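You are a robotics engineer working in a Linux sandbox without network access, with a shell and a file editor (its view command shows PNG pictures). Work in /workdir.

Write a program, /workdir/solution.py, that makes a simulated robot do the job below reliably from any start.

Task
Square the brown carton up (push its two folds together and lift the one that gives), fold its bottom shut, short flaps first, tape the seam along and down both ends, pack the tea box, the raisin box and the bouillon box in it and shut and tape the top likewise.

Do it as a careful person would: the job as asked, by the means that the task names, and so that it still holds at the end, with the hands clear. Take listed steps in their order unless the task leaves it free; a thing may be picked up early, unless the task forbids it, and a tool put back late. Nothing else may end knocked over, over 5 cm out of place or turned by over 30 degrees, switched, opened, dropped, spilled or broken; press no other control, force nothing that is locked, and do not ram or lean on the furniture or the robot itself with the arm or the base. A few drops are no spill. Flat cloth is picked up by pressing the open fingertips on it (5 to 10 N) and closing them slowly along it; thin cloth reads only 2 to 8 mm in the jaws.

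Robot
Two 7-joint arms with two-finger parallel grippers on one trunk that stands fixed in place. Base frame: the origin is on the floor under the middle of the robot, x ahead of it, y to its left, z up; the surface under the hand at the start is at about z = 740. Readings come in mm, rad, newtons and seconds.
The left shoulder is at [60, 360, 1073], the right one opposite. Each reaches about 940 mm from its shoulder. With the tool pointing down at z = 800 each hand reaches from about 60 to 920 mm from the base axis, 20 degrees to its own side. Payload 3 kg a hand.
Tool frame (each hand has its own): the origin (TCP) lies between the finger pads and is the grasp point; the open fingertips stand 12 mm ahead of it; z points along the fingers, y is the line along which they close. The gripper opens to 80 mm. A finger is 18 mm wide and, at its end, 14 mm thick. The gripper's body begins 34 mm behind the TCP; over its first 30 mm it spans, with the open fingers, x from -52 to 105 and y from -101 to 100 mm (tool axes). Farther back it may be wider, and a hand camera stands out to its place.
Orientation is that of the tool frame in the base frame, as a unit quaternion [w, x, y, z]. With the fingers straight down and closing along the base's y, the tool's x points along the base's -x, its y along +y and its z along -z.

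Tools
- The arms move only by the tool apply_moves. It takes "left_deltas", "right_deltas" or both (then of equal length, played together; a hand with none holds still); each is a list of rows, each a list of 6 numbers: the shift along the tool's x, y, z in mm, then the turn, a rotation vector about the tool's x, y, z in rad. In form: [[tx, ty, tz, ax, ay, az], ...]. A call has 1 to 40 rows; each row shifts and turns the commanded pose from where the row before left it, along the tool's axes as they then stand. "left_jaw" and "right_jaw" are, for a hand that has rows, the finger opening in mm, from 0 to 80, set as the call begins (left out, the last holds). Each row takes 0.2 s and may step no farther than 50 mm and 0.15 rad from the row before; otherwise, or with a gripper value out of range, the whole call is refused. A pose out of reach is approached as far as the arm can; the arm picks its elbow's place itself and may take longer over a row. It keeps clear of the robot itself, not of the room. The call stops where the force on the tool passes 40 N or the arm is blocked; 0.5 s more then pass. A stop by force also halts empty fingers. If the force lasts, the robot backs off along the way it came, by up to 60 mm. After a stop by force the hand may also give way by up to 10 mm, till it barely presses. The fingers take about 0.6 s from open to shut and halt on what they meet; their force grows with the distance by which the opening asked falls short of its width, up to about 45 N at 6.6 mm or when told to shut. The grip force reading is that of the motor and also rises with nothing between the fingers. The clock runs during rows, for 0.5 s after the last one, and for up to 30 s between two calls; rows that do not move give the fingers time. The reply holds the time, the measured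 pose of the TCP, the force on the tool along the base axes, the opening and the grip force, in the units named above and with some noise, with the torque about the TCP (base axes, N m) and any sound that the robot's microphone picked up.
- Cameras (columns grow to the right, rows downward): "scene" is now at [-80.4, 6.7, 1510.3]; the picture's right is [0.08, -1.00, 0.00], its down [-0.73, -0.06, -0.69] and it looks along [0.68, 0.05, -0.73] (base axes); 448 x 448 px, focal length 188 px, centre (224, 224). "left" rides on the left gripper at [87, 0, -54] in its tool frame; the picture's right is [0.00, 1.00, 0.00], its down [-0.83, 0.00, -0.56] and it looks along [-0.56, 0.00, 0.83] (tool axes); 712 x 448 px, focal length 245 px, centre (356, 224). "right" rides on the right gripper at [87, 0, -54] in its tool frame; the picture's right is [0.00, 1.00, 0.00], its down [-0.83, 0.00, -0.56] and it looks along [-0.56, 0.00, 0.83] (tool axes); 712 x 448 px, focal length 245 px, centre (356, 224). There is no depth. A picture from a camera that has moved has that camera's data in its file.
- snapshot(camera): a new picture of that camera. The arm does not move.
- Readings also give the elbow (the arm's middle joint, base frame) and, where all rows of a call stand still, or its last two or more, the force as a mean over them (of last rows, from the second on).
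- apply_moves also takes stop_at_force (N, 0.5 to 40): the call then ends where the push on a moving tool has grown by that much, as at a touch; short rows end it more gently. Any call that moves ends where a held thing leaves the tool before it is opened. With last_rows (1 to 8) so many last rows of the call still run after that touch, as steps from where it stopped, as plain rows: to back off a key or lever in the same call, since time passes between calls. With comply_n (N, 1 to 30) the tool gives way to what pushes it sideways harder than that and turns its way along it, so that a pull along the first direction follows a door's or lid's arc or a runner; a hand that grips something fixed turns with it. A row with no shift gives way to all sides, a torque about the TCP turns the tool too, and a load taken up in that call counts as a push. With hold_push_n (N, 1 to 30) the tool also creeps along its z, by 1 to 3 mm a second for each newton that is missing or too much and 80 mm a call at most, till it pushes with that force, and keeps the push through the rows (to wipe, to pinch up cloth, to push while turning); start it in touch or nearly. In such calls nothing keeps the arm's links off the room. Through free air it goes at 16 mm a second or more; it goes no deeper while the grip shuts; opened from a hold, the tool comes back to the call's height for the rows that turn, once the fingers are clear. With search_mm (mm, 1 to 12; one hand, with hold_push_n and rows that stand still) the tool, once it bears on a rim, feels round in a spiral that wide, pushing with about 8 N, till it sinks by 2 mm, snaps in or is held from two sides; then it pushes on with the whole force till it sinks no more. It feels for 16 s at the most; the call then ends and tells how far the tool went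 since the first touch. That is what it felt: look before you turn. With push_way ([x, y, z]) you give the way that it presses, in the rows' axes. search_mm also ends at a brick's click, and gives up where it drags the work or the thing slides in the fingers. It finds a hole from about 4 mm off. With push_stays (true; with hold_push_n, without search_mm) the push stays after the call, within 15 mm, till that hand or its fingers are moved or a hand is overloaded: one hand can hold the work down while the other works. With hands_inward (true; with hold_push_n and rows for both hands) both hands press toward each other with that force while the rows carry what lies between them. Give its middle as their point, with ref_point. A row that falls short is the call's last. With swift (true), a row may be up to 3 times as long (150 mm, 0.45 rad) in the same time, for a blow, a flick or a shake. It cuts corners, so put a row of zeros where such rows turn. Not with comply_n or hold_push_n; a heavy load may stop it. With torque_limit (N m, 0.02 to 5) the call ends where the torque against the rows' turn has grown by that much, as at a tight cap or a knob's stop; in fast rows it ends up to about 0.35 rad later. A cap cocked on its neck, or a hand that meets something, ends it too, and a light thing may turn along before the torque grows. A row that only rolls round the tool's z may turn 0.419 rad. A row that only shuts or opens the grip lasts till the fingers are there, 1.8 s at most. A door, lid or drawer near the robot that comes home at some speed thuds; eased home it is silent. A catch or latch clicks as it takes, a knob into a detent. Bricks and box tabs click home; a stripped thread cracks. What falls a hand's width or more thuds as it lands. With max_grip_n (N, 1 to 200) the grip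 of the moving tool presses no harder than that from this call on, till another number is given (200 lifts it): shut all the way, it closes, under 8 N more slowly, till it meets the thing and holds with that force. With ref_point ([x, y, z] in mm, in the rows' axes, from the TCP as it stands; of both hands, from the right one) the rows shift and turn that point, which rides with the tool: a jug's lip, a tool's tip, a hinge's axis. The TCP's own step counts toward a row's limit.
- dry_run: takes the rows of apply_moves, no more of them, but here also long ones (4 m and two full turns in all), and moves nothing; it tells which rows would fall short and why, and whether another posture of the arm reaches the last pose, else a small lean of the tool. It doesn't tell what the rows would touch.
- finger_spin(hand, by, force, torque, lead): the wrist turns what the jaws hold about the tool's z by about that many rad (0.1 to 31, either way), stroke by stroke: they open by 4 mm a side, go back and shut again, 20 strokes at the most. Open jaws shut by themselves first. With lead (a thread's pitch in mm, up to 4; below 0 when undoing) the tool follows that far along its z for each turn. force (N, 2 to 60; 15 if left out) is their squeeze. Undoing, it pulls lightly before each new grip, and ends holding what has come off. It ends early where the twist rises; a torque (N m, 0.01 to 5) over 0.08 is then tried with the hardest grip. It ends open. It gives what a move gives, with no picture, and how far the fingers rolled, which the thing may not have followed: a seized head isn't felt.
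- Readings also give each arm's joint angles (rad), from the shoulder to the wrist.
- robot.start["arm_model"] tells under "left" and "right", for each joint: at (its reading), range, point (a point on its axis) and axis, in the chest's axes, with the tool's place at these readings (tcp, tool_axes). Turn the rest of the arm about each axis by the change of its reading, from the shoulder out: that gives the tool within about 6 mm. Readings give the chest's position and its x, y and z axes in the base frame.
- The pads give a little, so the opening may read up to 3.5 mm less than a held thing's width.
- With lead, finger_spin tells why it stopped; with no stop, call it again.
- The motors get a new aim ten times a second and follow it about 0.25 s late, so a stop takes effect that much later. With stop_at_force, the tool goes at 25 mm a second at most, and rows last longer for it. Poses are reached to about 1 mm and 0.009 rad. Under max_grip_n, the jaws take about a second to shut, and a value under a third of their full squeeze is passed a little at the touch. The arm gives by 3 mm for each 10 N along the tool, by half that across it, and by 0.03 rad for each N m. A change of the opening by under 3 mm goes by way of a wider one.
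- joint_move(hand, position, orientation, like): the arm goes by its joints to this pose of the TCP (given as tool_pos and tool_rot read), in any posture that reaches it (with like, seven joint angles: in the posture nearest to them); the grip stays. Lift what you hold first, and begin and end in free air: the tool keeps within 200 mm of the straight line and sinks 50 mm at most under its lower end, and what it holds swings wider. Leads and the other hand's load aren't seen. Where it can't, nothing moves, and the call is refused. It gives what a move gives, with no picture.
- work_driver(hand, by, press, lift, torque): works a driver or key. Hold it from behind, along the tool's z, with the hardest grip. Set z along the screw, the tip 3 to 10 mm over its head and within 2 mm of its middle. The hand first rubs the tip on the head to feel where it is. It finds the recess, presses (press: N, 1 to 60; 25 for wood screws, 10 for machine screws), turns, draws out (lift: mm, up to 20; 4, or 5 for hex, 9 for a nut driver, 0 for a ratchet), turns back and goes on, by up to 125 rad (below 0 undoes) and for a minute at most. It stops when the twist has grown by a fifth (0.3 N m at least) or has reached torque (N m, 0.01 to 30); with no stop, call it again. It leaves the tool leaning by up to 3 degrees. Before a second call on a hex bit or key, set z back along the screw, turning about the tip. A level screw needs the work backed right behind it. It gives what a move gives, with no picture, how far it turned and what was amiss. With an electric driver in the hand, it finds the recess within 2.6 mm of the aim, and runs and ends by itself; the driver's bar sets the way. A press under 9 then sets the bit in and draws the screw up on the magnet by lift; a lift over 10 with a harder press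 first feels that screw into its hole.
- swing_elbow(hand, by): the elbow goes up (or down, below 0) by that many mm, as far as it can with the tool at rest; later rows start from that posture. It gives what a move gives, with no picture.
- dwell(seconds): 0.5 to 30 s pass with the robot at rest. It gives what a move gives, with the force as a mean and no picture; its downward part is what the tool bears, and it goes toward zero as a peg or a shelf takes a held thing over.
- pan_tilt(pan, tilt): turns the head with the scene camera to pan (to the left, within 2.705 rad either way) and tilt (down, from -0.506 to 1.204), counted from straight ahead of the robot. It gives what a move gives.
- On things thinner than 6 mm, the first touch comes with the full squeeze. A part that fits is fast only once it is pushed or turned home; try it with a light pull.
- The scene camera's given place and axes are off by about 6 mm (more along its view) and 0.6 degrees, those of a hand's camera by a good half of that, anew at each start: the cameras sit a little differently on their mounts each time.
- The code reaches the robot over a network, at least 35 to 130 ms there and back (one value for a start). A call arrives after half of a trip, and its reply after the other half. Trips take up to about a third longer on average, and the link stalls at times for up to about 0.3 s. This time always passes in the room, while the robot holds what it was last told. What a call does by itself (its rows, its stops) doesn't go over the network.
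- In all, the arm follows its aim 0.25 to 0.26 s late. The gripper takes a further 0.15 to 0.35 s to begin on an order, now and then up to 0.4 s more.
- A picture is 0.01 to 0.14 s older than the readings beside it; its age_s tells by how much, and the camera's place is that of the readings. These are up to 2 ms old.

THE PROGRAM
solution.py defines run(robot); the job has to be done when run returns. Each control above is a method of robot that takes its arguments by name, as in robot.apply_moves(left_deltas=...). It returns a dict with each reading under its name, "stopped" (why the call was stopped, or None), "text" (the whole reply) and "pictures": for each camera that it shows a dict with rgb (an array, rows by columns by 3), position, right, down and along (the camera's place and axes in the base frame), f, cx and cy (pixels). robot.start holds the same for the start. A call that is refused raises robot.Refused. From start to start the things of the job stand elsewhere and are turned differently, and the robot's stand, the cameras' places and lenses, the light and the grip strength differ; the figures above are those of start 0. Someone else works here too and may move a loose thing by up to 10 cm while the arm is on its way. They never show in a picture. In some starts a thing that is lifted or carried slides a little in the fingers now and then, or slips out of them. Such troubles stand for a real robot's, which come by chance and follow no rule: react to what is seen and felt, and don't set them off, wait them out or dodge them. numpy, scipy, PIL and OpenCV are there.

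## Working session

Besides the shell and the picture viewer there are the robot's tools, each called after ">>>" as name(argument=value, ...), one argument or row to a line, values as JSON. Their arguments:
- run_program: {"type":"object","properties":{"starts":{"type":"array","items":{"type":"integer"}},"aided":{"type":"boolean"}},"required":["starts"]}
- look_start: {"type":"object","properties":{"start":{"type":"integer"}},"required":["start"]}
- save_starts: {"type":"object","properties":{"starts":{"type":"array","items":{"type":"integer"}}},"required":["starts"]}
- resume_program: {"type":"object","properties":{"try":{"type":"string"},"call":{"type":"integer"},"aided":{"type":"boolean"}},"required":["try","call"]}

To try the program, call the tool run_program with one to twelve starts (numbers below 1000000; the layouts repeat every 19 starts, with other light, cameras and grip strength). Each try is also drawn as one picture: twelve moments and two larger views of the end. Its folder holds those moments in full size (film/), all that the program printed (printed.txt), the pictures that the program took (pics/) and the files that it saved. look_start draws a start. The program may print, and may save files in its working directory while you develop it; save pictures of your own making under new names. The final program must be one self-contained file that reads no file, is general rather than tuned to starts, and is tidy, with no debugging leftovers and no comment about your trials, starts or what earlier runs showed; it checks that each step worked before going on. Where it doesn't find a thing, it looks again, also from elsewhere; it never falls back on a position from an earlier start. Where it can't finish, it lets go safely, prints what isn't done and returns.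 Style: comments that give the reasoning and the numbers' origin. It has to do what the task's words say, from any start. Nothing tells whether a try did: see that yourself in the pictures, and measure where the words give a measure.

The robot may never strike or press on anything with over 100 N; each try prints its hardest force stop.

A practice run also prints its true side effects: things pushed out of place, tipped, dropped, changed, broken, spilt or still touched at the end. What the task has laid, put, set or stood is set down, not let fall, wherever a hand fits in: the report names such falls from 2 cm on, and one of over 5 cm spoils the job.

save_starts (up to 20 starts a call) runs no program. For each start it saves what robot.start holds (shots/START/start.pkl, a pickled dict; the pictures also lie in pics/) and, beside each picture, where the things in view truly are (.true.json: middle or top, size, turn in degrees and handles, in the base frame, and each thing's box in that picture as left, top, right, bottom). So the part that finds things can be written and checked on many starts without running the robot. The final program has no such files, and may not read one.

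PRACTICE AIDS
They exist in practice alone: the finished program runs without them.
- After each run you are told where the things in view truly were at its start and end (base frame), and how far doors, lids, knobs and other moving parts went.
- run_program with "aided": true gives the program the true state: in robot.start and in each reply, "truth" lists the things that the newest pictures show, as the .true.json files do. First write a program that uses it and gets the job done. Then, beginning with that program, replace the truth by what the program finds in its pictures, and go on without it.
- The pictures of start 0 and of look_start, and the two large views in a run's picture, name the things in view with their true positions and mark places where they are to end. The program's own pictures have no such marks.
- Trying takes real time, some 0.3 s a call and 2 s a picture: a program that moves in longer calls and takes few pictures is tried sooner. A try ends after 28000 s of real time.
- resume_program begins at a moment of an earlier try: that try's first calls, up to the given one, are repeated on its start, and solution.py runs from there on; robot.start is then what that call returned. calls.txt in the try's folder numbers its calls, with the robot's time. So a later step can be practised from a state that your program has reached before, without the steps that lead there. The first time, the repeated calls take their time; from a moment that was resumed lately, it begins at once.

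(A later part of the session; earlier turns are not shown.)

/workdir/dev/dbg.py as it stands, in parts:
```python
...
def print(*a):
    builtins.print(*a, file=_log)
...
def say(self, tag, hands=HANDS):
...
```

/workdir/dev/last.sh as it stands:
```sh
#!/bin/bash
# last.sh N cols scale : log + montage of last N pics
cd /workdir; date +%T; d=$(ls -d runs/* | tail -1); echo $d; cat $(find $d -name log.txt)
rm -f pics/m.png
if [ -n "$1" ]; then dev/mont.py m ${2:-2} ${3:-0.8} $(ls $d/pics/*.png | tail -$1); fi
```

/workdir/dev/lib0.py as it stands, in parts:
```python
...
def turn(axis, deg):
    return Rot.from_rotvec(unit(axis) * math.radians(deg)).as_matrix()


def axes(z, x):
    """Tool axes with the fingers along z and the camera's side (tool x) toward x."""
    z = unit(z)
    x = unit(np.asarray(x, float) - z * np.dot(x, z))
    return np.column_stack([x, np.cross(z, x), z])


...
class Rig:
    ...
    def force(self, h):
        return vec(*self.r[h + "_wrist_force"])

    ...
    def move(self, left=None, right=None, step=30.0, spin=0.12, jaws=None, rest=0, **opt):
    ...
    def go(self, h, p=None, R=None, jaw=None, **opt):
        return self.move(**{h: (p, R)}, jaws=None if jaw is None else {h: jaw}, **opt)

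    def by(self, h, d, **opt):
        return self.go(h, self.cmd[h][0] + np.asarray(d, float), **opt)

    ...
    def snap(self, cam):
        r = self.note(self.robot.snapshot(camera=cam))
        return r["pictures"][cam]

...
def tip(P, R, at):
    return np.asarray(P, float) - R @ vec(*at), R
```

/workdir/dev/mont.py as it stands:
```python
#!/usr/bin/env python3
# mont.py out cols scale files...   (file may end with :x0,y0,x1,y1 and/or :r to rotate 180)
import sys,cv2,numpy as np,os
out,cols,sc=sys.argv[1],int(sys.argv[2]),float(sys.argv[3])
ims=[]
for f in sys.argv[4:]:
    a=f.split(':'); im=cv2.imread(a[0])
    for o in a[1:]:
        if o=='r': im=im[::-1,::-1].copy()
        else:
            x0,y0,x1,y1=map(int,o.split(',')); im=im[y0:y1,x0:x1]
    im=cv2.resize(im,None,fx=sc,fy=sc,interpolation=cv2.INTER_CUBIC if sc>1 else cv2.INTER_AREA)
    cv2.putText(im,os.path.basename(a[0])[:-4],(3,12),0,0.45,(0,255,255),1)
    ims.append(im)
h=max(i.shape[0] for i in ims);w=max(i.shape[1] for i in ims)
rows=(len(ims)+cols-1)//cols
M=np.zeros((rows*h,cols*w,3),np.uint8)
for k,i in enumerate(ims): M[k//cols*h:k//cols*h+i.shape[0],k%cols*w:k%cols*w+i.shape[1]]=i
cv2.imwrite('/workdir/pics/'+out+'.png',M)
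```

```bash
/workdir/dev/last.sh 10 3 0.8
```

```text
16:03:27
runs/015_start2
[6] at: L(652,-150,773)F(0,-1,1)w80 R(734,-549,769)F(0,0,0)w50 | bouillon[765,165,756]y-156 carton[651,-151,742]y-89 Bb=0 Bt=0 Fb=0 Ft=0 inside[606,-152,818]y-89 Lb=0 Lt=0 LW=2 raisin[745,49,755]y168 gun[768,-516,769]y24 tea[619,147,760]y-176 
[8] grip: L(652,-150,766)e(2,0,6)F(-2,2,9)w80 R(734,-548,769)F(-1,2,2)w22 | gun[768,-514,769]y24 
[10] lift: R(735,-550,829)F(0,1,-4)w22 | Rt=0 gun[769,-516,828]y24 
[-0.19, 0.22, 0.04] [ 0.2  0.8 -4.4] 25.2
[17] above: R(655,-290,938)F(-1,0,-4)w22 | gun[697,-289,915]y0t90 
[18] free: R(655,-290,938)F(-1,1,-4)w22 | 
      [-1.2  0.9 -3.8] [0.0, 0.28, -0.01] [-1.4  0.9  8.8]
[22] touch: R(657,-290,927)F(-1,0,0)w22 | inside[606,-152,819]y-89 gun[699,-290,904]y0t90 
      [-0.6  0.3 -0.1] [0.01, -0.15, -0.01] [ 0.5 -0.1  1.5]
roller z 763.8942875102346
[24] press: R(656,-290,926)F(1,1,4)w22 | gun[698,-290,904]y0t90 
      [0.6 0.6 3.8] [-0.03, -0.54, -0.03] [ 0.6 -0.9  1.7]
[27] roll30: R(625,-290,926)F(0,0,2)w22 | gun[668,-289,904]y0t90 
      [0.2 0.5 2.5] [0.01, -0.59, 0.0] [ 0.3 -0.5  2. ]
[30] roll70: R(584,-289,927)F(1,0,3)w22 | gun[627,-289,904]y0t90 
      [0.9 0.  2.9] [0.03, -0.54, -0.02] [0.9 0.2 1.9]
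[34] air: R(555,-289,945)F(0,0,-4)w22 | inside[606,-152,818]y-89 gun[597,-289,921]y0t90 
      [ 0.5 -0.5 -3.9] [-0.03, 0.25, 0.0] [-0.6  0.1  1.6]
[37] air2: R(525,-290,945)F(0,1,-3)w22 | inside[607,-152,818]y-89 gun[567,-289,921]y0t90 
      [ 0.3  1.  -2.7] [0.0, 0.25, -0.02] [-0.2  0.6  0.3]
[40] down: R(515,-290,928)e(0,0,4)F(-1,0,3)w22 | inside[607,-152,819]y-89 gun[557,-289,905]y0t90 
      [-1.  -0.2  2.7] [0.0, -0.34, 0.02] [-0.6 -0.3  1.8]
[42] roll: R(494,-290,928)e(-1,0,3)F(1,0,2)w22 | gun[537,-289,905]y0t90 
      [1.  0.2 2. ] [-0.02, -0.38, -0.01] [0.3 0.3 1.6]
[46] air: R(466,-290,970)F(0,0,-4)w22 | inside[607,-152,818]y-89 gun[508,-289,946]y0t90 
      [ 0.3 -0.2 -3.9] [-0.06, 0.25, -0.04] [-0.1  0.5  1.2]
[49] lam0: R(593,-290,992)F(0,0,-4)w22 | inside[608,-152,818]y-89 gun[610,-289,947]y145t90 
      [ 0.2  0.  -3.6] [-0.01, 0.07, -0.04] [0.3 0.1 1.2]
[52] lam-30: R(682,-290,950)F(0,0,-4)w22 | gun[673,-289,902]y180t90 
      [-0.4 -0.5 -3.5] [0.01, -0.07, 0.0] [ 0.3 -1.   1.3]
[55] lam-50: R(724,-288,910)F(0,1,-5)w22 | inside[609,-152,818]y-89 gun[700,-288,868]y179t90 
      [-0.1  1.1 -4.6] [0.0, -0.15, 0.0] [-0.1  0.5  0.6]
[57] lam-70: R(746,-290,866)F(1,-1,-4)w22 | gun[710,-289,835]y180t90 
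      [ 0.6 -0.6 -3.8] [-0.01, -0.25, 0.01] [0.  1.  1.5]
```

View /workdir/pics/m.png

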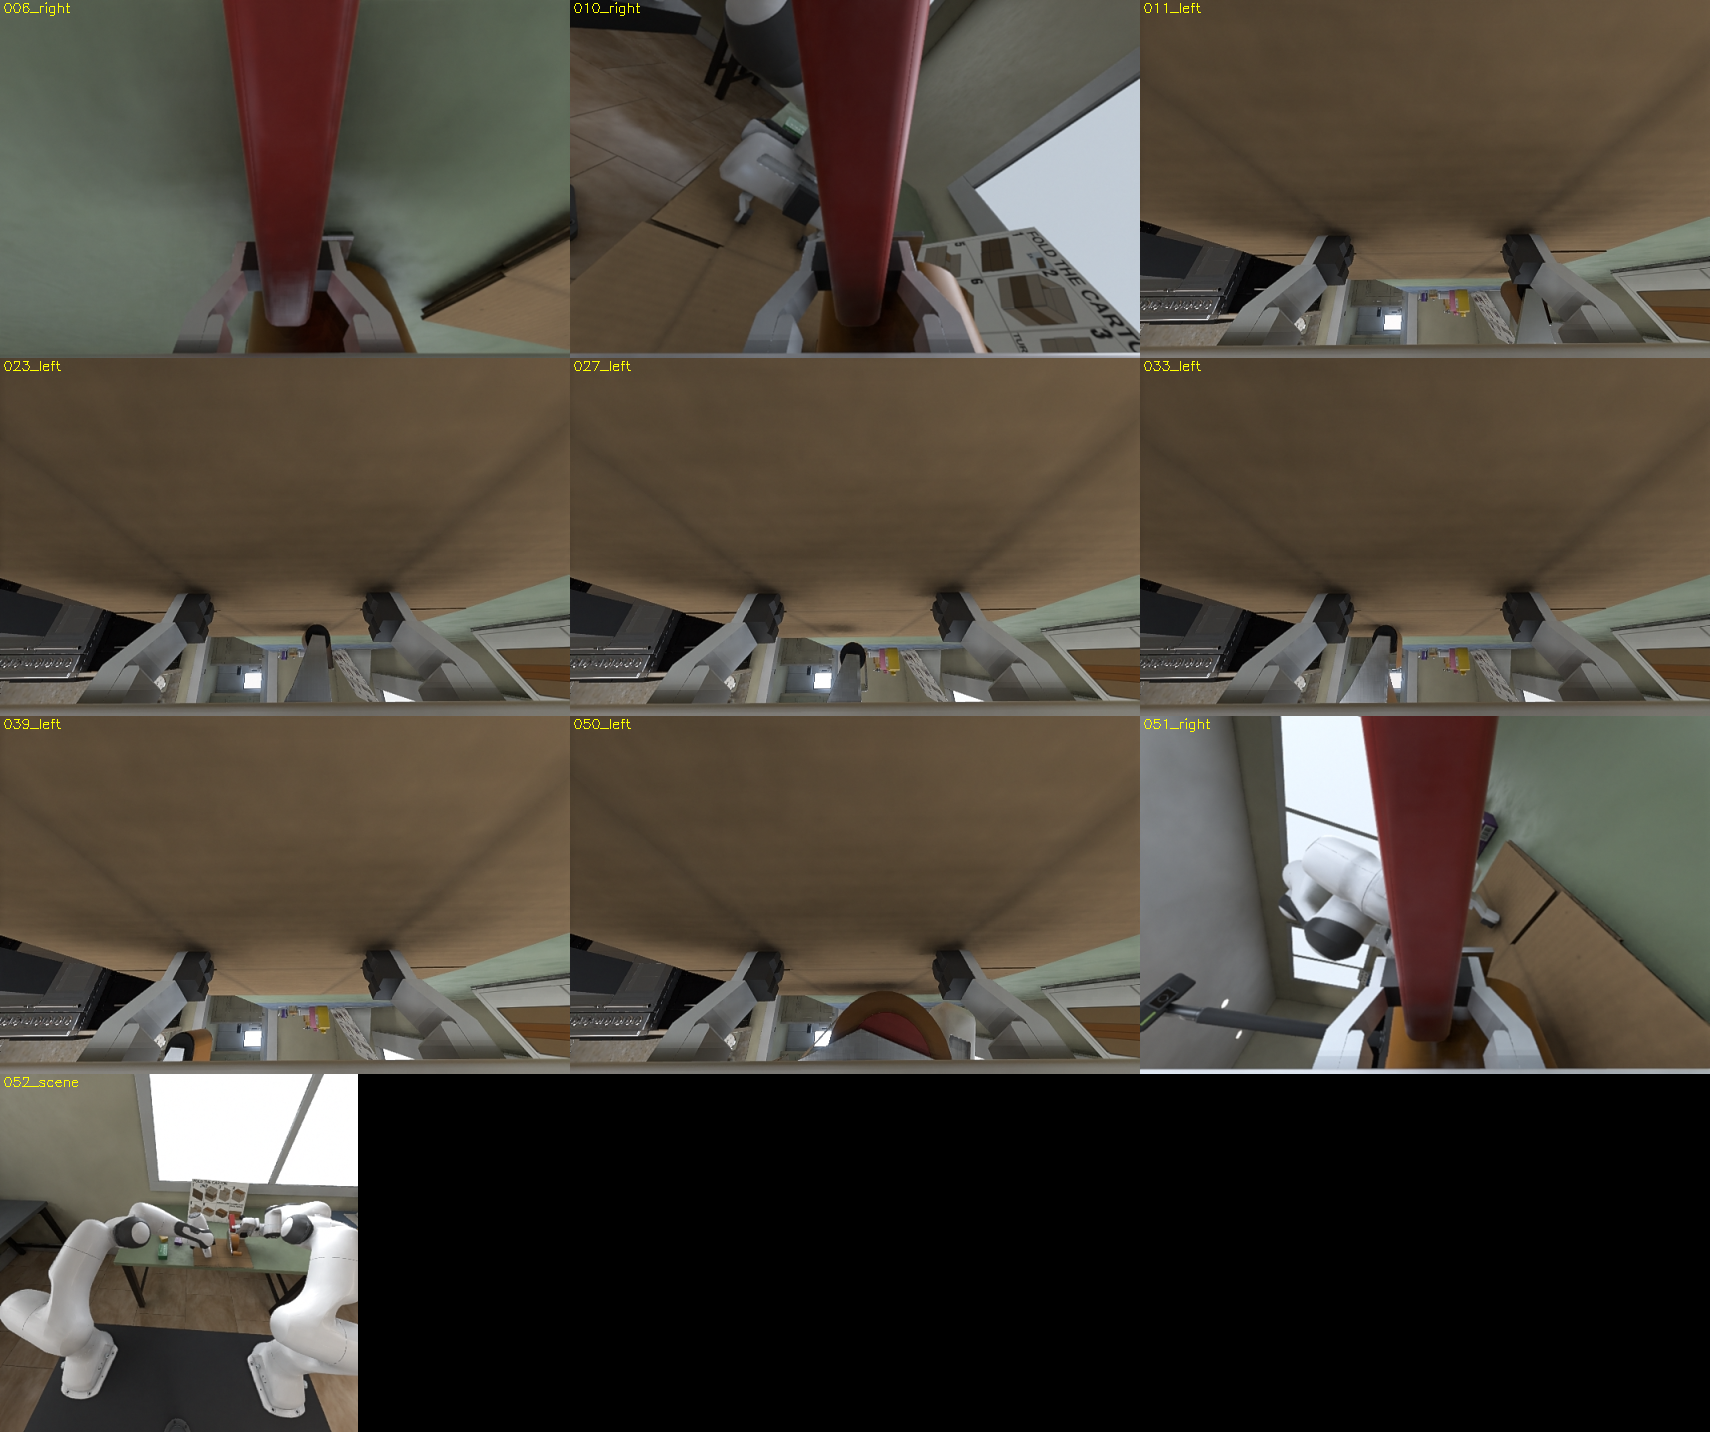

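```bash
cd /workdir/dev && head -10 ../runs/015_start2/calls.txt | tr '\n' ';'; cat > e8.py <<'E'

def run(robot):
    g = Rig(robot)
    RL=turn(X,-24)@axes(-Z,Y)
    g.move(left=[([650,-150,800],RL),([650,-52,800],RL),([650,-52,768],RL)]); g.by('left',[0,0,-14],step=3)
    def gp(x,z,lam=40,y=-121): return tip([x,y,z],turn(Y,-lam)@axes(Y,Z),(-187,-33,0))
    def m(tag): g.say(tag,'right'); print('     ',g.force('right'),g.r['right_moment'],g.force('left'))
    g.move(right=[gp(660,790),gp(660,768)],rest=4); m('free')
    g.move(right=gp(660,753),step=2,rest=8); m('press')
    g.move(right=gp(630,753),step=5,rest=4); m('roll')
    g.move(right=gp(580,753),step=5,rest=4); m('roll')
    g.move(right=gp(560,790),step=5,rest=4); m('air'); g.snap('left')
    g.move(right=[gp(640,790),gp(640,768)],step=10,rest=4); m('free')
    g.move(right=gp(640,753),step=2,rest=8); m('press')
    g.move(right=gp(720,753),step=5,rest=4); m('rollback')
    g.move(right=gp(740,790),step=5,rest=4); m('air'); g.snap('left')
    g.move(right=[gp(700,790,-25),gp(700,768,-25)],step=20,rest=4); m('free')
    g.move(right=gp(700,753,-25),step=2,rest=8); m('press')
    g.move(right=gp(590,753,-25),step=6,rest=4); m('roll')
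    g.move(right=gp(570,790,-25),step=5,rest=4); m('air'); g.snap('left')
    g.go('left',[650,0,880],turn(X,-10)@axes(-Z,Y)); g.snap('left')
E
cat lib0.py dbg.py e8.py > ../solution.py
```

```text
1 3.4 s apply_moves;2 5.5 s apply_moves;3 6.8 s apply_moves;4 8.2 s apply_moves;5 8.2 s snapshot;6 10.2 s apply_moves;7 16.9 s apply_moves;8 17.0 s snapshot;9 17.0 s snapshot;10 18.4 s dwell;
```

>>> resume_program(
  try="015_start2",
  call=9,
  aided=true,
)

```text
start 2: the program ran to its end; ended at 70 s after 20 calls; force stops 0; side effects: tape gun is still touched; picture: runs/016_start2/film.png
truly, at the start (base frame, mm): brown carton middle [651.0, -151.0, 742.0], turned -89.0 degrees; tea box middle [619.0, 147.0, 760.0], turned -176.0 degrees; brown carton inside top [606.0, -152.0, 818.0], turned -89.0 degrees; raisin box middle [745.0, 49.0, 755.0], turned 168.0 degrees; bouillon box middle [765.0, 165.0, 756.0], turned -156.0 degrees; brown carton back bottom flap middle [566.0, -303.0, 751.0], turned to 0.0 degrees (shut 90.0, open 0.0); brown carton back wall middle [655.0, -301.0, 751.0], turned to 178.0 degrees (shut 90.0, open 0.0); brown carton back top flap middle [744.0, -298.0, 751.0], turned to 0.0 degrees (shut 90.0, open 0.0); brown carton front bottom flap middle [562.0, -153.0, 742.0], turned to 0.0 degrees (shut 90.0, open 0.0); brown carton left bottom flap middle [565.0, -123.0, 748.0], turned to 0.0 degrees (shut 90.0, open 0.0); brown carton left wall middle [650.0, -121.0, 748.0], turned to 2.0 degrees (shut 90.0, open 0.0); red tape gun middle [768.0, -516.0, 769.0], turned 24.0 degrees; brown carton front top flap middle [740.0, -149.0, 742.0], turned to 0.0 degrees (shut 90.0, open 0.0); brown carton left top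 flap middle [735.0, -119.0, 748.0], turned to 0.0 degrees (shut 90.0, open 0.0)
truly, at the end (base frame, mm): brown carton middle [651.0, -149.0, 742.0], turned -88.0 degrees; tea box middle [619.0, 147.0, 760.0], turned -176.0 degrees; brown carton inside top [607.0, -150.0, 818.0], turned -88.0 degrees; raisin box middle [745.0, 49.0, 755.0], turned 168.0 degrees; bouillon box middle [765.0, 165.0, 756.0], turned -156.0 degrees; red tape gun middle [677.0, -121.0, 899.0], turned -180.0 degrees; brown carton left wall middle [650.0, -119.0, 748.0], turned to 2.0 degrees (shut 90.0, open 0.0); brown carton left top flap middle [735.0, -116.0, 748.0], turned to 0.2 degrees (shut 90.0, open 0.0); brown carton left bottom flap middle [565.0, -122.0, 748.0], turned to 0.1 degrees (shut 90.0, open 0.0); brown carton front top flap middle [740.0, -145.0, 742.0], turned to 0.1 degrees (shut 90.0, open 0.0); brown carton front bottom flap middle [563.0, -152.0, 742.0], turned to 0.1 degrees (shut 90.0, open 0.0); brown carton back wall middle [657.0, -298.0, 751.0], turned to 178.0 degrees (shut 90.0, open 0.0); brown carton back top flap middle [746.0, -295.0, 751.0], turned to 0.0 degrees (shut 90.0, open 0.0); brown carton back bottom flap middle [568.0, -302.0, 751.0], turned to 0.0 degrees (shut 90.0, open 0.0); leaflet middle [1084.0, -219.0, 873.0], turned -97.0 degrees
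truly, parts that move: brown carton back bottom flap turns from 90 (shut) to 0 (open) degrees: 0 at the start, 0 to 0 on the way, 0 at the end; brown carton back wall turns from 90 (shut) to 0 (open) degrees: 178 at the start, 178 to 178 on the way, 178 at the end; brown carton back top flap turns from 90 (shut) to 0 (open) degrees: 0 at the start, 0 to 0 on the way, 0 at the end; brown carton front bottom flap turns from 90 (shut) to 0 (open) degrees: 0 at the start, 0 to 0.1 on the way, 0.1 at the end; brown carton left bottom flap turns from 90 (shut) to 0 (open) degrees: 0 at the start, 0 to 0.1 on the way, 0.1 at the end; brown carton left wall turns from 90 (shut) to 0 (open) degrees: 2 at the start, 2 to 2.1 on the way, 2 at the end; brown carton front top flap turns from 90 (shut) to 0 (open) degrees: 0 at the start, 0 to 0.1 on the way, 0.1 at the end; brown carton left top flap turns from 90 (shut) to 0 (open) degrees: 0 at the start, 0 to 0.2 on the way, 0.2 at the end
```

```bash
/workdir/dev/last.sh 4 2 0.8
```

```text
16:06:17
runs/016_start2
[24] free: R(567,-123,933)F(0,0,-3)w22 | bouillon[765,165,756]y-156 Bb=0 Bt=0 Fb=0 Ft=0 inside[607,-153,818]y-89 Lb=0 Lt=0 LW=2 raisin[745,49,755]y168 gun[609,-123,909]y0t90 tea[619,147,760]y-176 
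      [ 0.1 -0.5 -3.2] [-0.03, 0.24, 0.02] [-4.9  3.3 23.6]
[28] press: R(566,-121,922)e(1,0,5)a2F(-1,1,7)w22 | gun[609,-121,901]y0t90 
      [-1.2  1.2  7.3] [-0.11, -0.71, 0.06] [-3.7  1.7 23. ]
[31] roll: R(537,-121,921)e(2,0,4)a2F(0,0,4)w22 | gun[580,-121,900]y0t90 
      [-0.5  0.3  3.7] [-0.09, -0.66, 0.02] [-4.8  1.7 23.1]
[34] roll: R(487,-121,921)e(2,0,4)F(0,1,4)w22 | gun[530,-121,900]y0t90 
      [-0.2  0.9  3.5] [-0.07, -0.5, 0.0] [-4.1  2.8 24. ]
[37] air: R(466,-122,956)F(1,0,-4)w22 | gun[508,-122,932]y0t90 
      [ 0.9  0.3 -3.6] [-0.01, 0.23, 0.05] [-3.7  2.4 23.8]
[41] free: R(546,-122,935)F(-1,0,-3)w22 | carton[652,-152,742]y-89 gun[588,-122,911]y0t90 
      [-0.7 -0.1 -3.4] [0.04, 0.25, -0.05] [-4.5  1.7 23.2]
[45] press: R(546,-121,923)e(1,0,5)a2F(0,1,7)w22 | gun[589,-121,901]y0t90 
      [-0.4  1.3  7. ] [-0.07, -0.62, 0.05] [-2.4  2.5 22.5]
[49] rollback: R(626,-121,923)e(1,0,5)a2F(-1,0,6)w22 | inside[608,-153,818]y-89 gun[669,-121,901]y0t90 
      [-0.7  0.4  6. ] [-0.12, -0.53, 0.03] [-3.   0.9 22.6]
[52] air: R(645,-122,956)F(0,0,-5)w22 | gun[687,-121,933]y0t90 
      [-0.2  0.3 -4.6] [-0.04, 0.3, -0.01] [-1.9  1.2 23.1]
[56] free: R(810,-123,924)F(0,0,-4)w22 | gun[806,-122,876]y179t90 
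      [-0.1 -0.4 -4.4] [-0.01, -0.06, -0.02] [-1.3  1.  22.8]
[60] press: R(810,-121,913)e(1,0,4)F(1,0,5)w22 | gun[805,-121,865]y180t90 
      [ 0.8 -0.3  4.7] [-0.06, 0.72, -0.02] [-1.2  1.4 22.7]
[65] roll: R(701,-122,912)e(2,-2,3)F(0,0,2)w22 | gun[696,-122,864]y-180t90 
      [0.3 0.5 2. ] [-0.05, 0.69, -0.04] [-1.3  0.8 22.6]
[68] air: R(680,-122,947)F(0,1,-3)w22 | gun[676,-121,899]y-180t90 
      [ 0.3  1.  -2.7] [0.01, -0.05, -0.02] [-1.5  0.9 22.9]
```

View /workdir/pics/m.png

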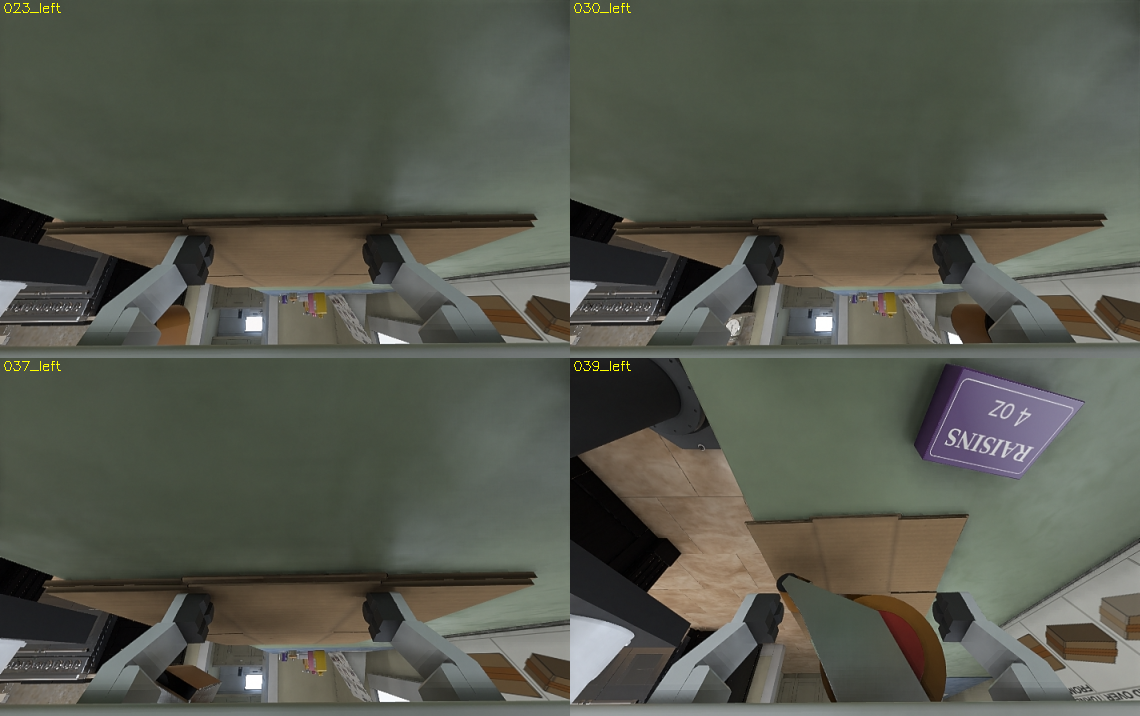

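```bash
cd /workdir; ls; ls dev; cat dev/lib0.py; cat dev/dbg.py; cat dev/e5.py; cat dev/last.sh
```

```text
dev
pics
runs
shots
solution.py
start0
dbg.py
e1.py
e2.py
e3.py
e4.py
e5.py
e6.py
e7.py
e8.py
kin.py
last.sh
lib0.py
mont.py
tools.py
import math
import numpy as np
import cv2
from scipy.spatial.transform import Rotation as Rot

X, Y, Z = np.eye(3)
HANDS = ("left", "right")
np.set_printoptions(precision=1, suppress=True, linewidth=200)


def vec(*a):
    return np.array(a, float)


def unit(v):
    v = np.asarray(v, float)
    return v / np.linalg.norm(v)


def turn(axis, deg):
    return Rot.from_rotvec(unit(axis) * math.radians(deg)).as_matrix()


def axes(z, x):
    """Tool axes with the fingers along z and the camera's side (tool x) toward x."""
    z = unit(z)
    x = unit(np.asarray(x, float) - z * np.dot(x, z))
    return np.column_stack([x, np.cross(z, x), z])


def quat(R):
    q = Rot.from_matrix(R).as_quat()
    return [float(q[3]), float(q[0]), float(q[1]), float(q[2])]


DOWN = axes(-Z, -X)


class Rig:
    def __init__(self, robot):
        self.robot = robot
        self.r = robot.start
        self.cmd = {h: self.pose(h) for h in HANDS}
        self.truth = {}
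        self.note(robot.start)

    def note(self, r):
        if "left_tool_pos" in r:
            self.r = r
        t = r.get("truth")
        if t:
            for e in (t["things"] if isinstance(t, dict) else t):
                e = dict(e); e["t"] = self.r["time"]
                self.truth[e["name"]] = e
        return r

    def pose(self, h):
        w, x, y, z = self.r[h + "_tool_rot"]
        return vec(*self.r[h + "_tool_pos"]), Rot.from_quat([x, y, z, w]).as_matrix()

    def force(self, h):
        return vec(*self.r[h + "_wrist_force"])

    def width(self, h):
        return self.r[h + "_width"]

    def move(self, left=None, right=None, step=30.0, spin=0.12, jaws=None, rest=0, **opt):
        ways = {h: ([w] if isinstance(w, tuple) else list(w)) for h, w in zip(HANDS, (left, right)) if w is not None}
        track = {h: [self.cmd[h]] for h in ways}
        for i in range(max(len(w) for w in ways.values())):
            legs, n = {}, 1
            for h, w in ways.items():
                p0, R0 = track[h][-1]
                p1, R1 = w[min(i, len(w) - 1)]
                p1 = p0 if p1 is None else np.asarray(p1, float)
                R1 = R0 if R1 is None else R1
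                rv = Rot.from_matrix(R0.T @ R1).as_rotvec()
                legs[h] = p0, R0, p1 - p0, rv
                n = max(n, math.ceil(np.linalg.norm(p1 - p0) / step - 1e-6), math.ceil(np.linalg.norm(rv) / spin - 1e-6))
            for h, (p0, R0, d, rv) in legs.items():
                track[h] += [(p0 + d * k / n, R0 @ Rot.from_rotvec(rv * k / n).as_matrix()) for k in range(1, n + 1)]
        for h in track:
            track[h] += [track[h][-1]] * rest
        total = len(next(iter(track.values()))) - 1
        for a in range(0, total, 40):
            args = dict(opt)
            for h, t in track.items():
                part = t[a:a + 41]
                args[h + "_deltas"] = [[float(v) for v in (*(R0.T @ (p1 - p0)), *Rot.from_matrix(R0.T @ R1).as_rotvec())]
                                       for (p0, R0), (p1, R1) in zip(part, part[1:])]
                self.cmd[h] = part[-1]
                if jaws and h in jaws and a == 0:
                    args[h + "_jaw"] = float(jaws[h])
            r = self.note(self.robot.apply_moves(**args))
            if r["stopped"] or "hold_push_n" in opt or "comply_n" in opt:
                for h in track:
                    self.cmd[h] = self.pose(h)
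            if r["stopped"]:
                break
        return r

    def go(self, h, p=None, R=None, jaw=None, **opt):
        return self.move(**{h: (p, R)}, jaws=None if jaw is None else {h: jaw}, **opt)

    def by(self, h, d, **opt):
        return self.go(h, self.cmd[h][0] + np.asarray(d, float), **opt)

    def jaw(self, h, w, **opt):
        return self.go(h, jaw=w, **opt)

    def jmove(self, h, p, R, like=None):
        a = dict(hand=h, position=[float(v) for v in p], orientation=quat(R))
        if like is not None:
            a["like"] = [float(v) for v in like]
        r = self.note(self.robot.joint_move(**a))
        self.cmd[h] = self.pose(h) if r["stopped"] else (np.asarray(p, float), R)
        return r

    def snap(self, cam):
        r = self.note(self.robot.snapshot(camera=cam))
        return r["pictures"][cam]

    def say(self, tag, hands=HANDS):
        s = f"[{self.r['time']:.1f}] {tag}:"
        for h in ([hands] if isinstance(hands, str) else hands):
            p, R = self.pose(h)
            s += f" {h[0].upper()} p{p} e{p - self.cmd[h][0]} a{math.degrees(Rot.from_matrix(R.T @ self.cmd[h][1]).magnitude()):.1f} F{self.force(h)} w{self.width(h)}"
        if self.r["stopped"]:
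            s += " STOP " + str(self.r["stopped"])[:150]
        for k in self.r:
            if "sound" in k or "hear" in k:
                s += f" {k}={self.r[k]}"
        print(s)


CAM_AT = vec(87, 0, -54)
CAM_AXES = np.column_stack([Y, unit([-0.8275, 0, -0.5614]), unit([-0.5614, 0, 0.8275])])


def camera_pose(eye, aim, hand_side):
    """Tool pose that puts the hand's camera at eye, looking at aim; the fingers lie toward hand_side."""
    along = unit(np.subtract(aim, eye))
    down = unit(hand_side - along * np.dot(hand_side, along))
    R = np.column_stack([np.cross(down, along), down, along]) @ CAM_AXES.T
    return np.asarray(eye, float) - R @ CAM_AT, R


def tip(P, R, at):
    return np.asarray(P, float) - R @ vec(*at), R

import builtins
_log = open("log.txt", "w", buffering=1)
def print(*a):
    builtins.print(*a, file=_log)
_last = {}
def tr(g, full=False):
    s = ""
    for k, e in sorted(g.truth.items()):
        if e["t"] != g.r["time"]:
            continue
        if k.endswith(("back wall", "right wall")) and g.truth.get("brown carton left wall", {}).get("t") == e["t"]:
            continue
        if "now" in e:
            v = "".join(w[0] for w in k.split()[2:]).upper().replace("BF", "b").replace("TF", "t") + f"={round(e['now'])} "
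        elif k != "leaflet":
            v = f"{k.split()[-1 if 'box' not in k else 0]}{[int(v) for v in e.get('centre', e.get('top'))]}y{e.get('yaw', 0):.0f}{'t%s' % e['tilt'] if e.get('tilt') else ''}".replace(" ", "") + " "
        else:
            continue
        if full or _last.get(k) != v:
            s += v
        _last[k] = v
    return s
def iv(v):
    return "(" + ",".join(str(int(round(x))) for x in v) + ")"
def say(self, tag, hands=HANDS):
    s = f"[{self.r['time']:.0f}] {tag}:"
    for h in ([hands] if isinstance(hands, str) else hands):
        p, R = self.pose(h)
        a = math.degrees(Rot.from_matrix(R.T @ self.cmd[h][1]).magnitude())
        e = p - self.cmd[h][0]
        s += f" {h[0].upper()}{iv(p)}" + (f"e{iv(e)}" if np.linalg.norm(e) > 3 else "") + (f"a{a:.0f}" if a > 1.5 else "") + f"F{iv(self.force(h))}w{self.width(h):.0f}"
    if self.r["stopped"]:
        t = str(self.r["stopped"])
        s += " TOUCH" if "as much as was asked" in t else " STOP " + t[:130]
    for k in self.r:
        if "sound" in k or "hear" in k or "short" in k:
            s += f" {k}={self.r[k]}"
    print(s + " | " + tr(self))
Rig.say = say
_note = Rig.note
def note(self, r):
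    ex = [l for l in r.get("text", "").split("\n") if l and l != "taken" and not any(l.startswith(k) for k in ("stops so far", "time:", "left_", "right_", "chest", "head pan", "left joints allow", "right joints allow")) and "as much as was asked" not in l]
    if ex and r is not self.robot.start:
        print("    >>", " / ".join(ex)[:330])
    return _note(self, r)
Rig.note = note

def tip(P, R, at):
    return np.asarray(P,float) - R @ vec(*at), R
def run(robot):
    g = Rig(robot)
    x=720; yA=60
    RL=lambda t: turn(X,-t)@axes(-Z,Y)      # leans toward +y
    RR=lambda t: turn(X,-t)@axes(-Z,-Y)
    E=(-9,0,12)
    g.move(left=tip([x,yA+15,850],RL(4),E),right=tip([x,yA-375,850],RR(12),E),jaws={'left':60,'right':60})
    g.move(left=tip([x,yA+10,739],RL(4),E),right=tip([x,yA-370,746],RR(12),E),step=15); g.say('down')
    g.move(left=tip([x,yA-11,739],RL(4),E),right=tip([x,yA-351,746],RR(12),E),step=4); g.say('in')
    g.move(right=tip([x,yA-350,762],RR(12),E),step=3,rest=5); g.say('lift')
    for th in (20,35,50,65,80,90,100,110,115):
        t=math.radians(th)
        pre=np.interp(th,[10,20,35,60],[12,9,5,2])
        h=np.interp(th,[20,90,115],[-1,9,35]); tilt=np.interp(th,[20,90,115],[4,22,44])
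        A=[x,yA-pre+2*math.sin(t)+(max(0,-h/math.tan(t))),740+h]
        B=[x,yA-210-150*math.cos(t)+pre,743+150*math.sin(t)+6]
        g.move(left=tip(A,RL(tilt),E),right=tip(B,RR(10+th*0.25),(-9,0,5)),step=6,spin=0.05); g.say(f'th{th}')
    g.snap('scene')
    for th in (105,95,85,75):
        t=math.radians(th)
        B=[x,yA-210-150*math.cos(t),743+150*math.sin(t)+6]
        g.move(right=tip(B,RR(10+th*0.25),(-9,0,5)),step=6,spin=0.05); g.say(f'th{th}')
    g.move(left=(g.cmd['left'][0]+[0,30,100],None),right=(g.cmd['right'][0]+[0,-60,60],None)); g.say('off')
    for s in (2,10,30):
        g.note(robot.dwell(seconds=s)); g.say('w')
#!/bin/bash
# last.sh N cols scale : log + montage of last N pics
cd /workdir; date +%T; d=$(ls -d runs/* | tail -1); echo $d; cat $(find $d -name log.txt)
rm -f pics/m.png
if [ -n "$1" ]; then dev/mont.py m ${2:-2} ${3:-0.8} $(ls $d/pics/*.png | tail -$1); fi
```

```bash
cd /workdir; cat dev/kin.py; cat dev/tools.py; cat dev/mont.py; cat dev/e8.py; ls -d */ | head -30; ls runs* 2>/dev/null
```

```text
import pickle,math,numpy as np
from lib0 import *
M=pickle.load(open('/workdir/shots/0/start.pkl','rb'))['arm_model']
CH=vec(0,0,1073)
def rod(a,t):
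    K=np.array([[0,-a[2],a[1]],[a[2],0,-a[0]],[-a[1],a[0],0]]); return np.eye(3)+math.sin(t)*K+(1-math.cos(t))*K@K
class Kin:
    def __init__(s,h):
        m=M[h]; s.h=h; s.at=np.array(m['at']); s.rng=np.array(m['range']); s.pt=np.array(m['point'])+CH; s.ax=np.array([unit(a) for a in m['axis']])
        s.tcp=np.array(m['tcp'])+CH; s.R0=np.array(m['tool_axes']).T
    def fk(s,q):
        R=np.eye(3); t=np.zeros(3); P=[];A=[]
        for i in range(7):
            P.append(R@s.pt[i]+t); A.append(R@s.ax[i])
            Ri=rod(s.ax[i],q[i]-s.at[i]); t=t+R@(s.pt[i]-Ri@s.pt[i]); R=R@Ri
        return R@s.tcp+t,R@s.R0,np.array(P),np.array(A)
    def margin(s,q): return np.minimum(q-s.rng[:,0],s.rng[:,1]-q)
    def ik(s,p,R,q,n=60,null=0.0):
        q=np.array(q,float)
        for it in range(n):
            t,Rc,P,A=s.fk(q)
            e=np.r_[(p-t)/300,Rot.from_matrix(R@Rc.T).as_rotvec()]
            if np.linalg.norm(e)<1e-3 and (it>3 or not null): break
            J=np.vstack([np.cross(A,t-P).T/300,A.T])
            Jp=J.T@np.linalg.inv(J@J.T+1e-3*np.eye(6))
            d=Jp@e
            lo=np.maximum(0,0.5-(q-s.rng[:,0])); hi=np.maximum(0,0.5-(s.rng[:,1]-q))
            if it<n-10: d+=(np.eye(7)-Jp@J)@(lo-hi)*(null or 0.1)
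            q=np.clip(q+d*min(1,0.3/np.abs(d).max()),s.rng[:,0],s.rng[:,1])
        return q,np.linalg.norm(e)
    def all(s,p,R,n=25,seed=0):
        rg=np.random.default_rng(seed); out=[]
        for i in range(n):
            q0=rg.uniform([-1,-.3,-1.5,1,-2.5,0,-3],[1,1.3,1.5,2.5,2.5,2,1.5])
            q,e=s.ik(np.asarray(p,float),R,q0)
            if e<5e-3: out.append((s.margin(q).min(),q,s.fk(q)[2][3]))
        return sorted(out,key=lambda o:-min(o[0],0.5)-o[2][2]/1000)
    def track(s,poses,q,null=0.3):
        """follow a path; returns list of (q,err)"""
        out=[]; p0,R0=s.fk(q)[:2]
        for p1,R1 in poses:
            p1=np.asarray(p1,float); rv=Rot.from_matrix(R0.T@R1).as_rotvec(); n=max(1,int(np.linalg.norm(p1-p0)/30),int(np.linalg.norm(rv)/0.12)); worst=0; mm=9
            for k in range(1,n+1):
                q,e=s.ik(p0+(p1-p0)*k/n,R0@Rot.from_rotvec(rv*k/n).as_matrix(),q,n=20,null=null); worst=max(worst,e); mm=min(mm,s.margin(q).min())
            out.append((q,worst,mm)); p0,R0=p1,R1
        return out
K={h:Kin(h) for h in HANDS}
def show(h,p,R,k=3):
    a=K[h].all(p,R)
    if not a: print('  unreachable')
    for m,q,el in a[:k]: print('  m%.2f'%m,q.round(2).tolist(),'elbow',el.round())
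def trk(h,poses,q):
    for q,e,m in K[h].track(poses,q): print('  e%.3f m%.2f'%(e,m),q.round(2).tolist(),'elbow',K[h].fk(q)[2][3].round())
    return q
import json,cv2,numpy as np
def load(f):
    f=f[:-4] if f.endswith('.png') else f
    c=json.load(open(f+'.json')); c['rgb']=cv2.imread(f+'.png')[:,:,::-1].copy(); return c
def proj(c,P):
    d=np.asarray(P,float)-c['position']; z=d@np.array(c['along'])
    return np.stack([c['cx']+c['f']*(d@np.array(c['right']))/z, c['cy']+c['f']*(d@np.array(c['down']))/z],-1)
def ray(c,u,v):
    d=np.array(c['along'])+(u-c['cx'])/c['f']*np.array(c['right'])+(v-c['cy'])/c['f']*np.array(c['down']); return d/np.linalg.norm(d)
def ortho(c,o,ex,ey,xr,yr,s,grid=10):
    xs=np.arange(xr[0],xr[1],1/s); ys=np.arange(yr[1],yr[0],-1/s)
    P=np.array(o,float)+xs[None,:,None]*np.array(ex,float)+ys[:,None,None]*np.array(ey,float)
    uv=proj(c,P).astype(np.float32)-0.5
    im=cv2.remap(c['rgb'][:,:,::-1].copy(),uv[...,0],uv[...,1],cv2.INTER_CUBIC)
    if grid:
        for x in range(int(np.ceil(xr[0]/grid))*grid,int(xr[1]),grid):
            cv2.putText(im,str(x),(int((x-xr[0])*s)-8,10),0,0.35,(0,255,255),1)
            for y in range(int(np.ceil(yr[0]/grid))*grid,int(yr[1]),grid):
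                cv2.circle(im,(int((x-xr[0])*s),int((yr[1]-y)*s)),1,(255,255,0),-1)
        for y in range(int(np.ceil(yr[0]/grid))*grid,int(yr[1]),grid):
            cv2.putText(im,str(y),(0,int((yr[1]-y)*s)+4),0,0.35,(0,255,255),1)
    return im
#!/usr/bin/env python3
# mont.py out cols scale files...   (file may end with :x0,y0,x1,y1 and/or :r to rotate 180)
import sys,cv2,numpy as np,os
out,cols,sc=sys.argv[1],int(sys.argv[2]),float(sys.argv[3])
ims=[]
for f in sys.argv[4:]:
    a=f.split(':'); im=cv2.imread(a[0])
    for o in a[1:]:
        if o=='r': im=im[::-1,::-1].copy()
        else:
            x0,y0,x1,y1=map(int,o.split(',')); im=im[y0:y1,x0:x1]
    im=cv2.resize(im,None,fx=sc,fy=sc,interpolation=cv2.INTER_CUBIC if sc>1 else cv2.INTER_AREA)
    cv2.putText(im,os.path.basename(a[0])[:-4],(3,12),0,0.45,(0,255,255),1)
    ims.append(im)
h=max(i.shape[0] for i in ims);w=max(i.shape[1] for i in ims)
rows=(len(ims)+cols-1)//cols
M=np.zeros((rows*h,cols*w,3),np.uint8)
for k,i in enumerate(ims): M[k//cols*h:k//cols*h+i.shape[0],k%cols*w:k%cols*w+i.shape[1]]=i
cv2.imwrite('/workdir/pics/'+out+'.png',M)

def run(robot):
    g = Rig(robot)
    RL=turn(X,-24)@axes(-Z,Y)
    g.move(left=[([650,-150,800],RL),([650,-52,800],RL),([650,-52,768],RL)]); g.by('left',[0,0,-14],step=3)
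    def gp(x,z,lam=40,y=-121): return tip([x,y,z],turn(Y,-lam)@axes(Y,Z),(-187,-33,0))
    def m(tag): g.say(tag,'right'); print('     ',g.force('right'),g.r['right_moment'],g.force('left'))
    g.move(right=[gp(660,790),gp(660,768)],rest=4); m('free')
    g.move(right=gp(660,753),step=2,rest=8); m('press')
    g.move(right=gp(630,753),step=5,rest=4); m('roll')
    g.move(right=gp(580,753),step=5,rest=4); m('roll')
    g.move(right=gp(560,790),step=5,rest=4); m('air'); g.snap('left')
    g.move(right=[gp(640,790),gp(640,768)],step=10,rest=4); m('free')
    g.move(right=gp(640,753),step=2,rest=8); m('press')
    g.move(right=gp(720,753),step=5,rest=4); m('rollback')
    g.move(right=gp(740,790),step=5,rest=4); m('air'); g.snap('left')
    g.move(right=[gp(700,790,-25),gp(700,768,-25)],step=20,rest=4); m('free')
    g.move(right=gp(700,753,-25),step=2,rest=8); m('press')
    g.move(right=gp(590,753,-25),step=6,rest=4); m('roll')
    g.move(right=gp(570,790,-25),step=5,rest=4); m('air'); g.snap('left')
    g.go('left',[650,0,880],turn(X,-10)@axes(-Z,Y)); g.snap('left')
dev/
pics/
runs/
shots/
start0/
002_start1
003_start0
004_start13
005_start6
006_start13
007_start13
008_start13
009_start13
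010_start13
011_start13
012_start13
013_start13
014_start13
015_start2
016_start2
```

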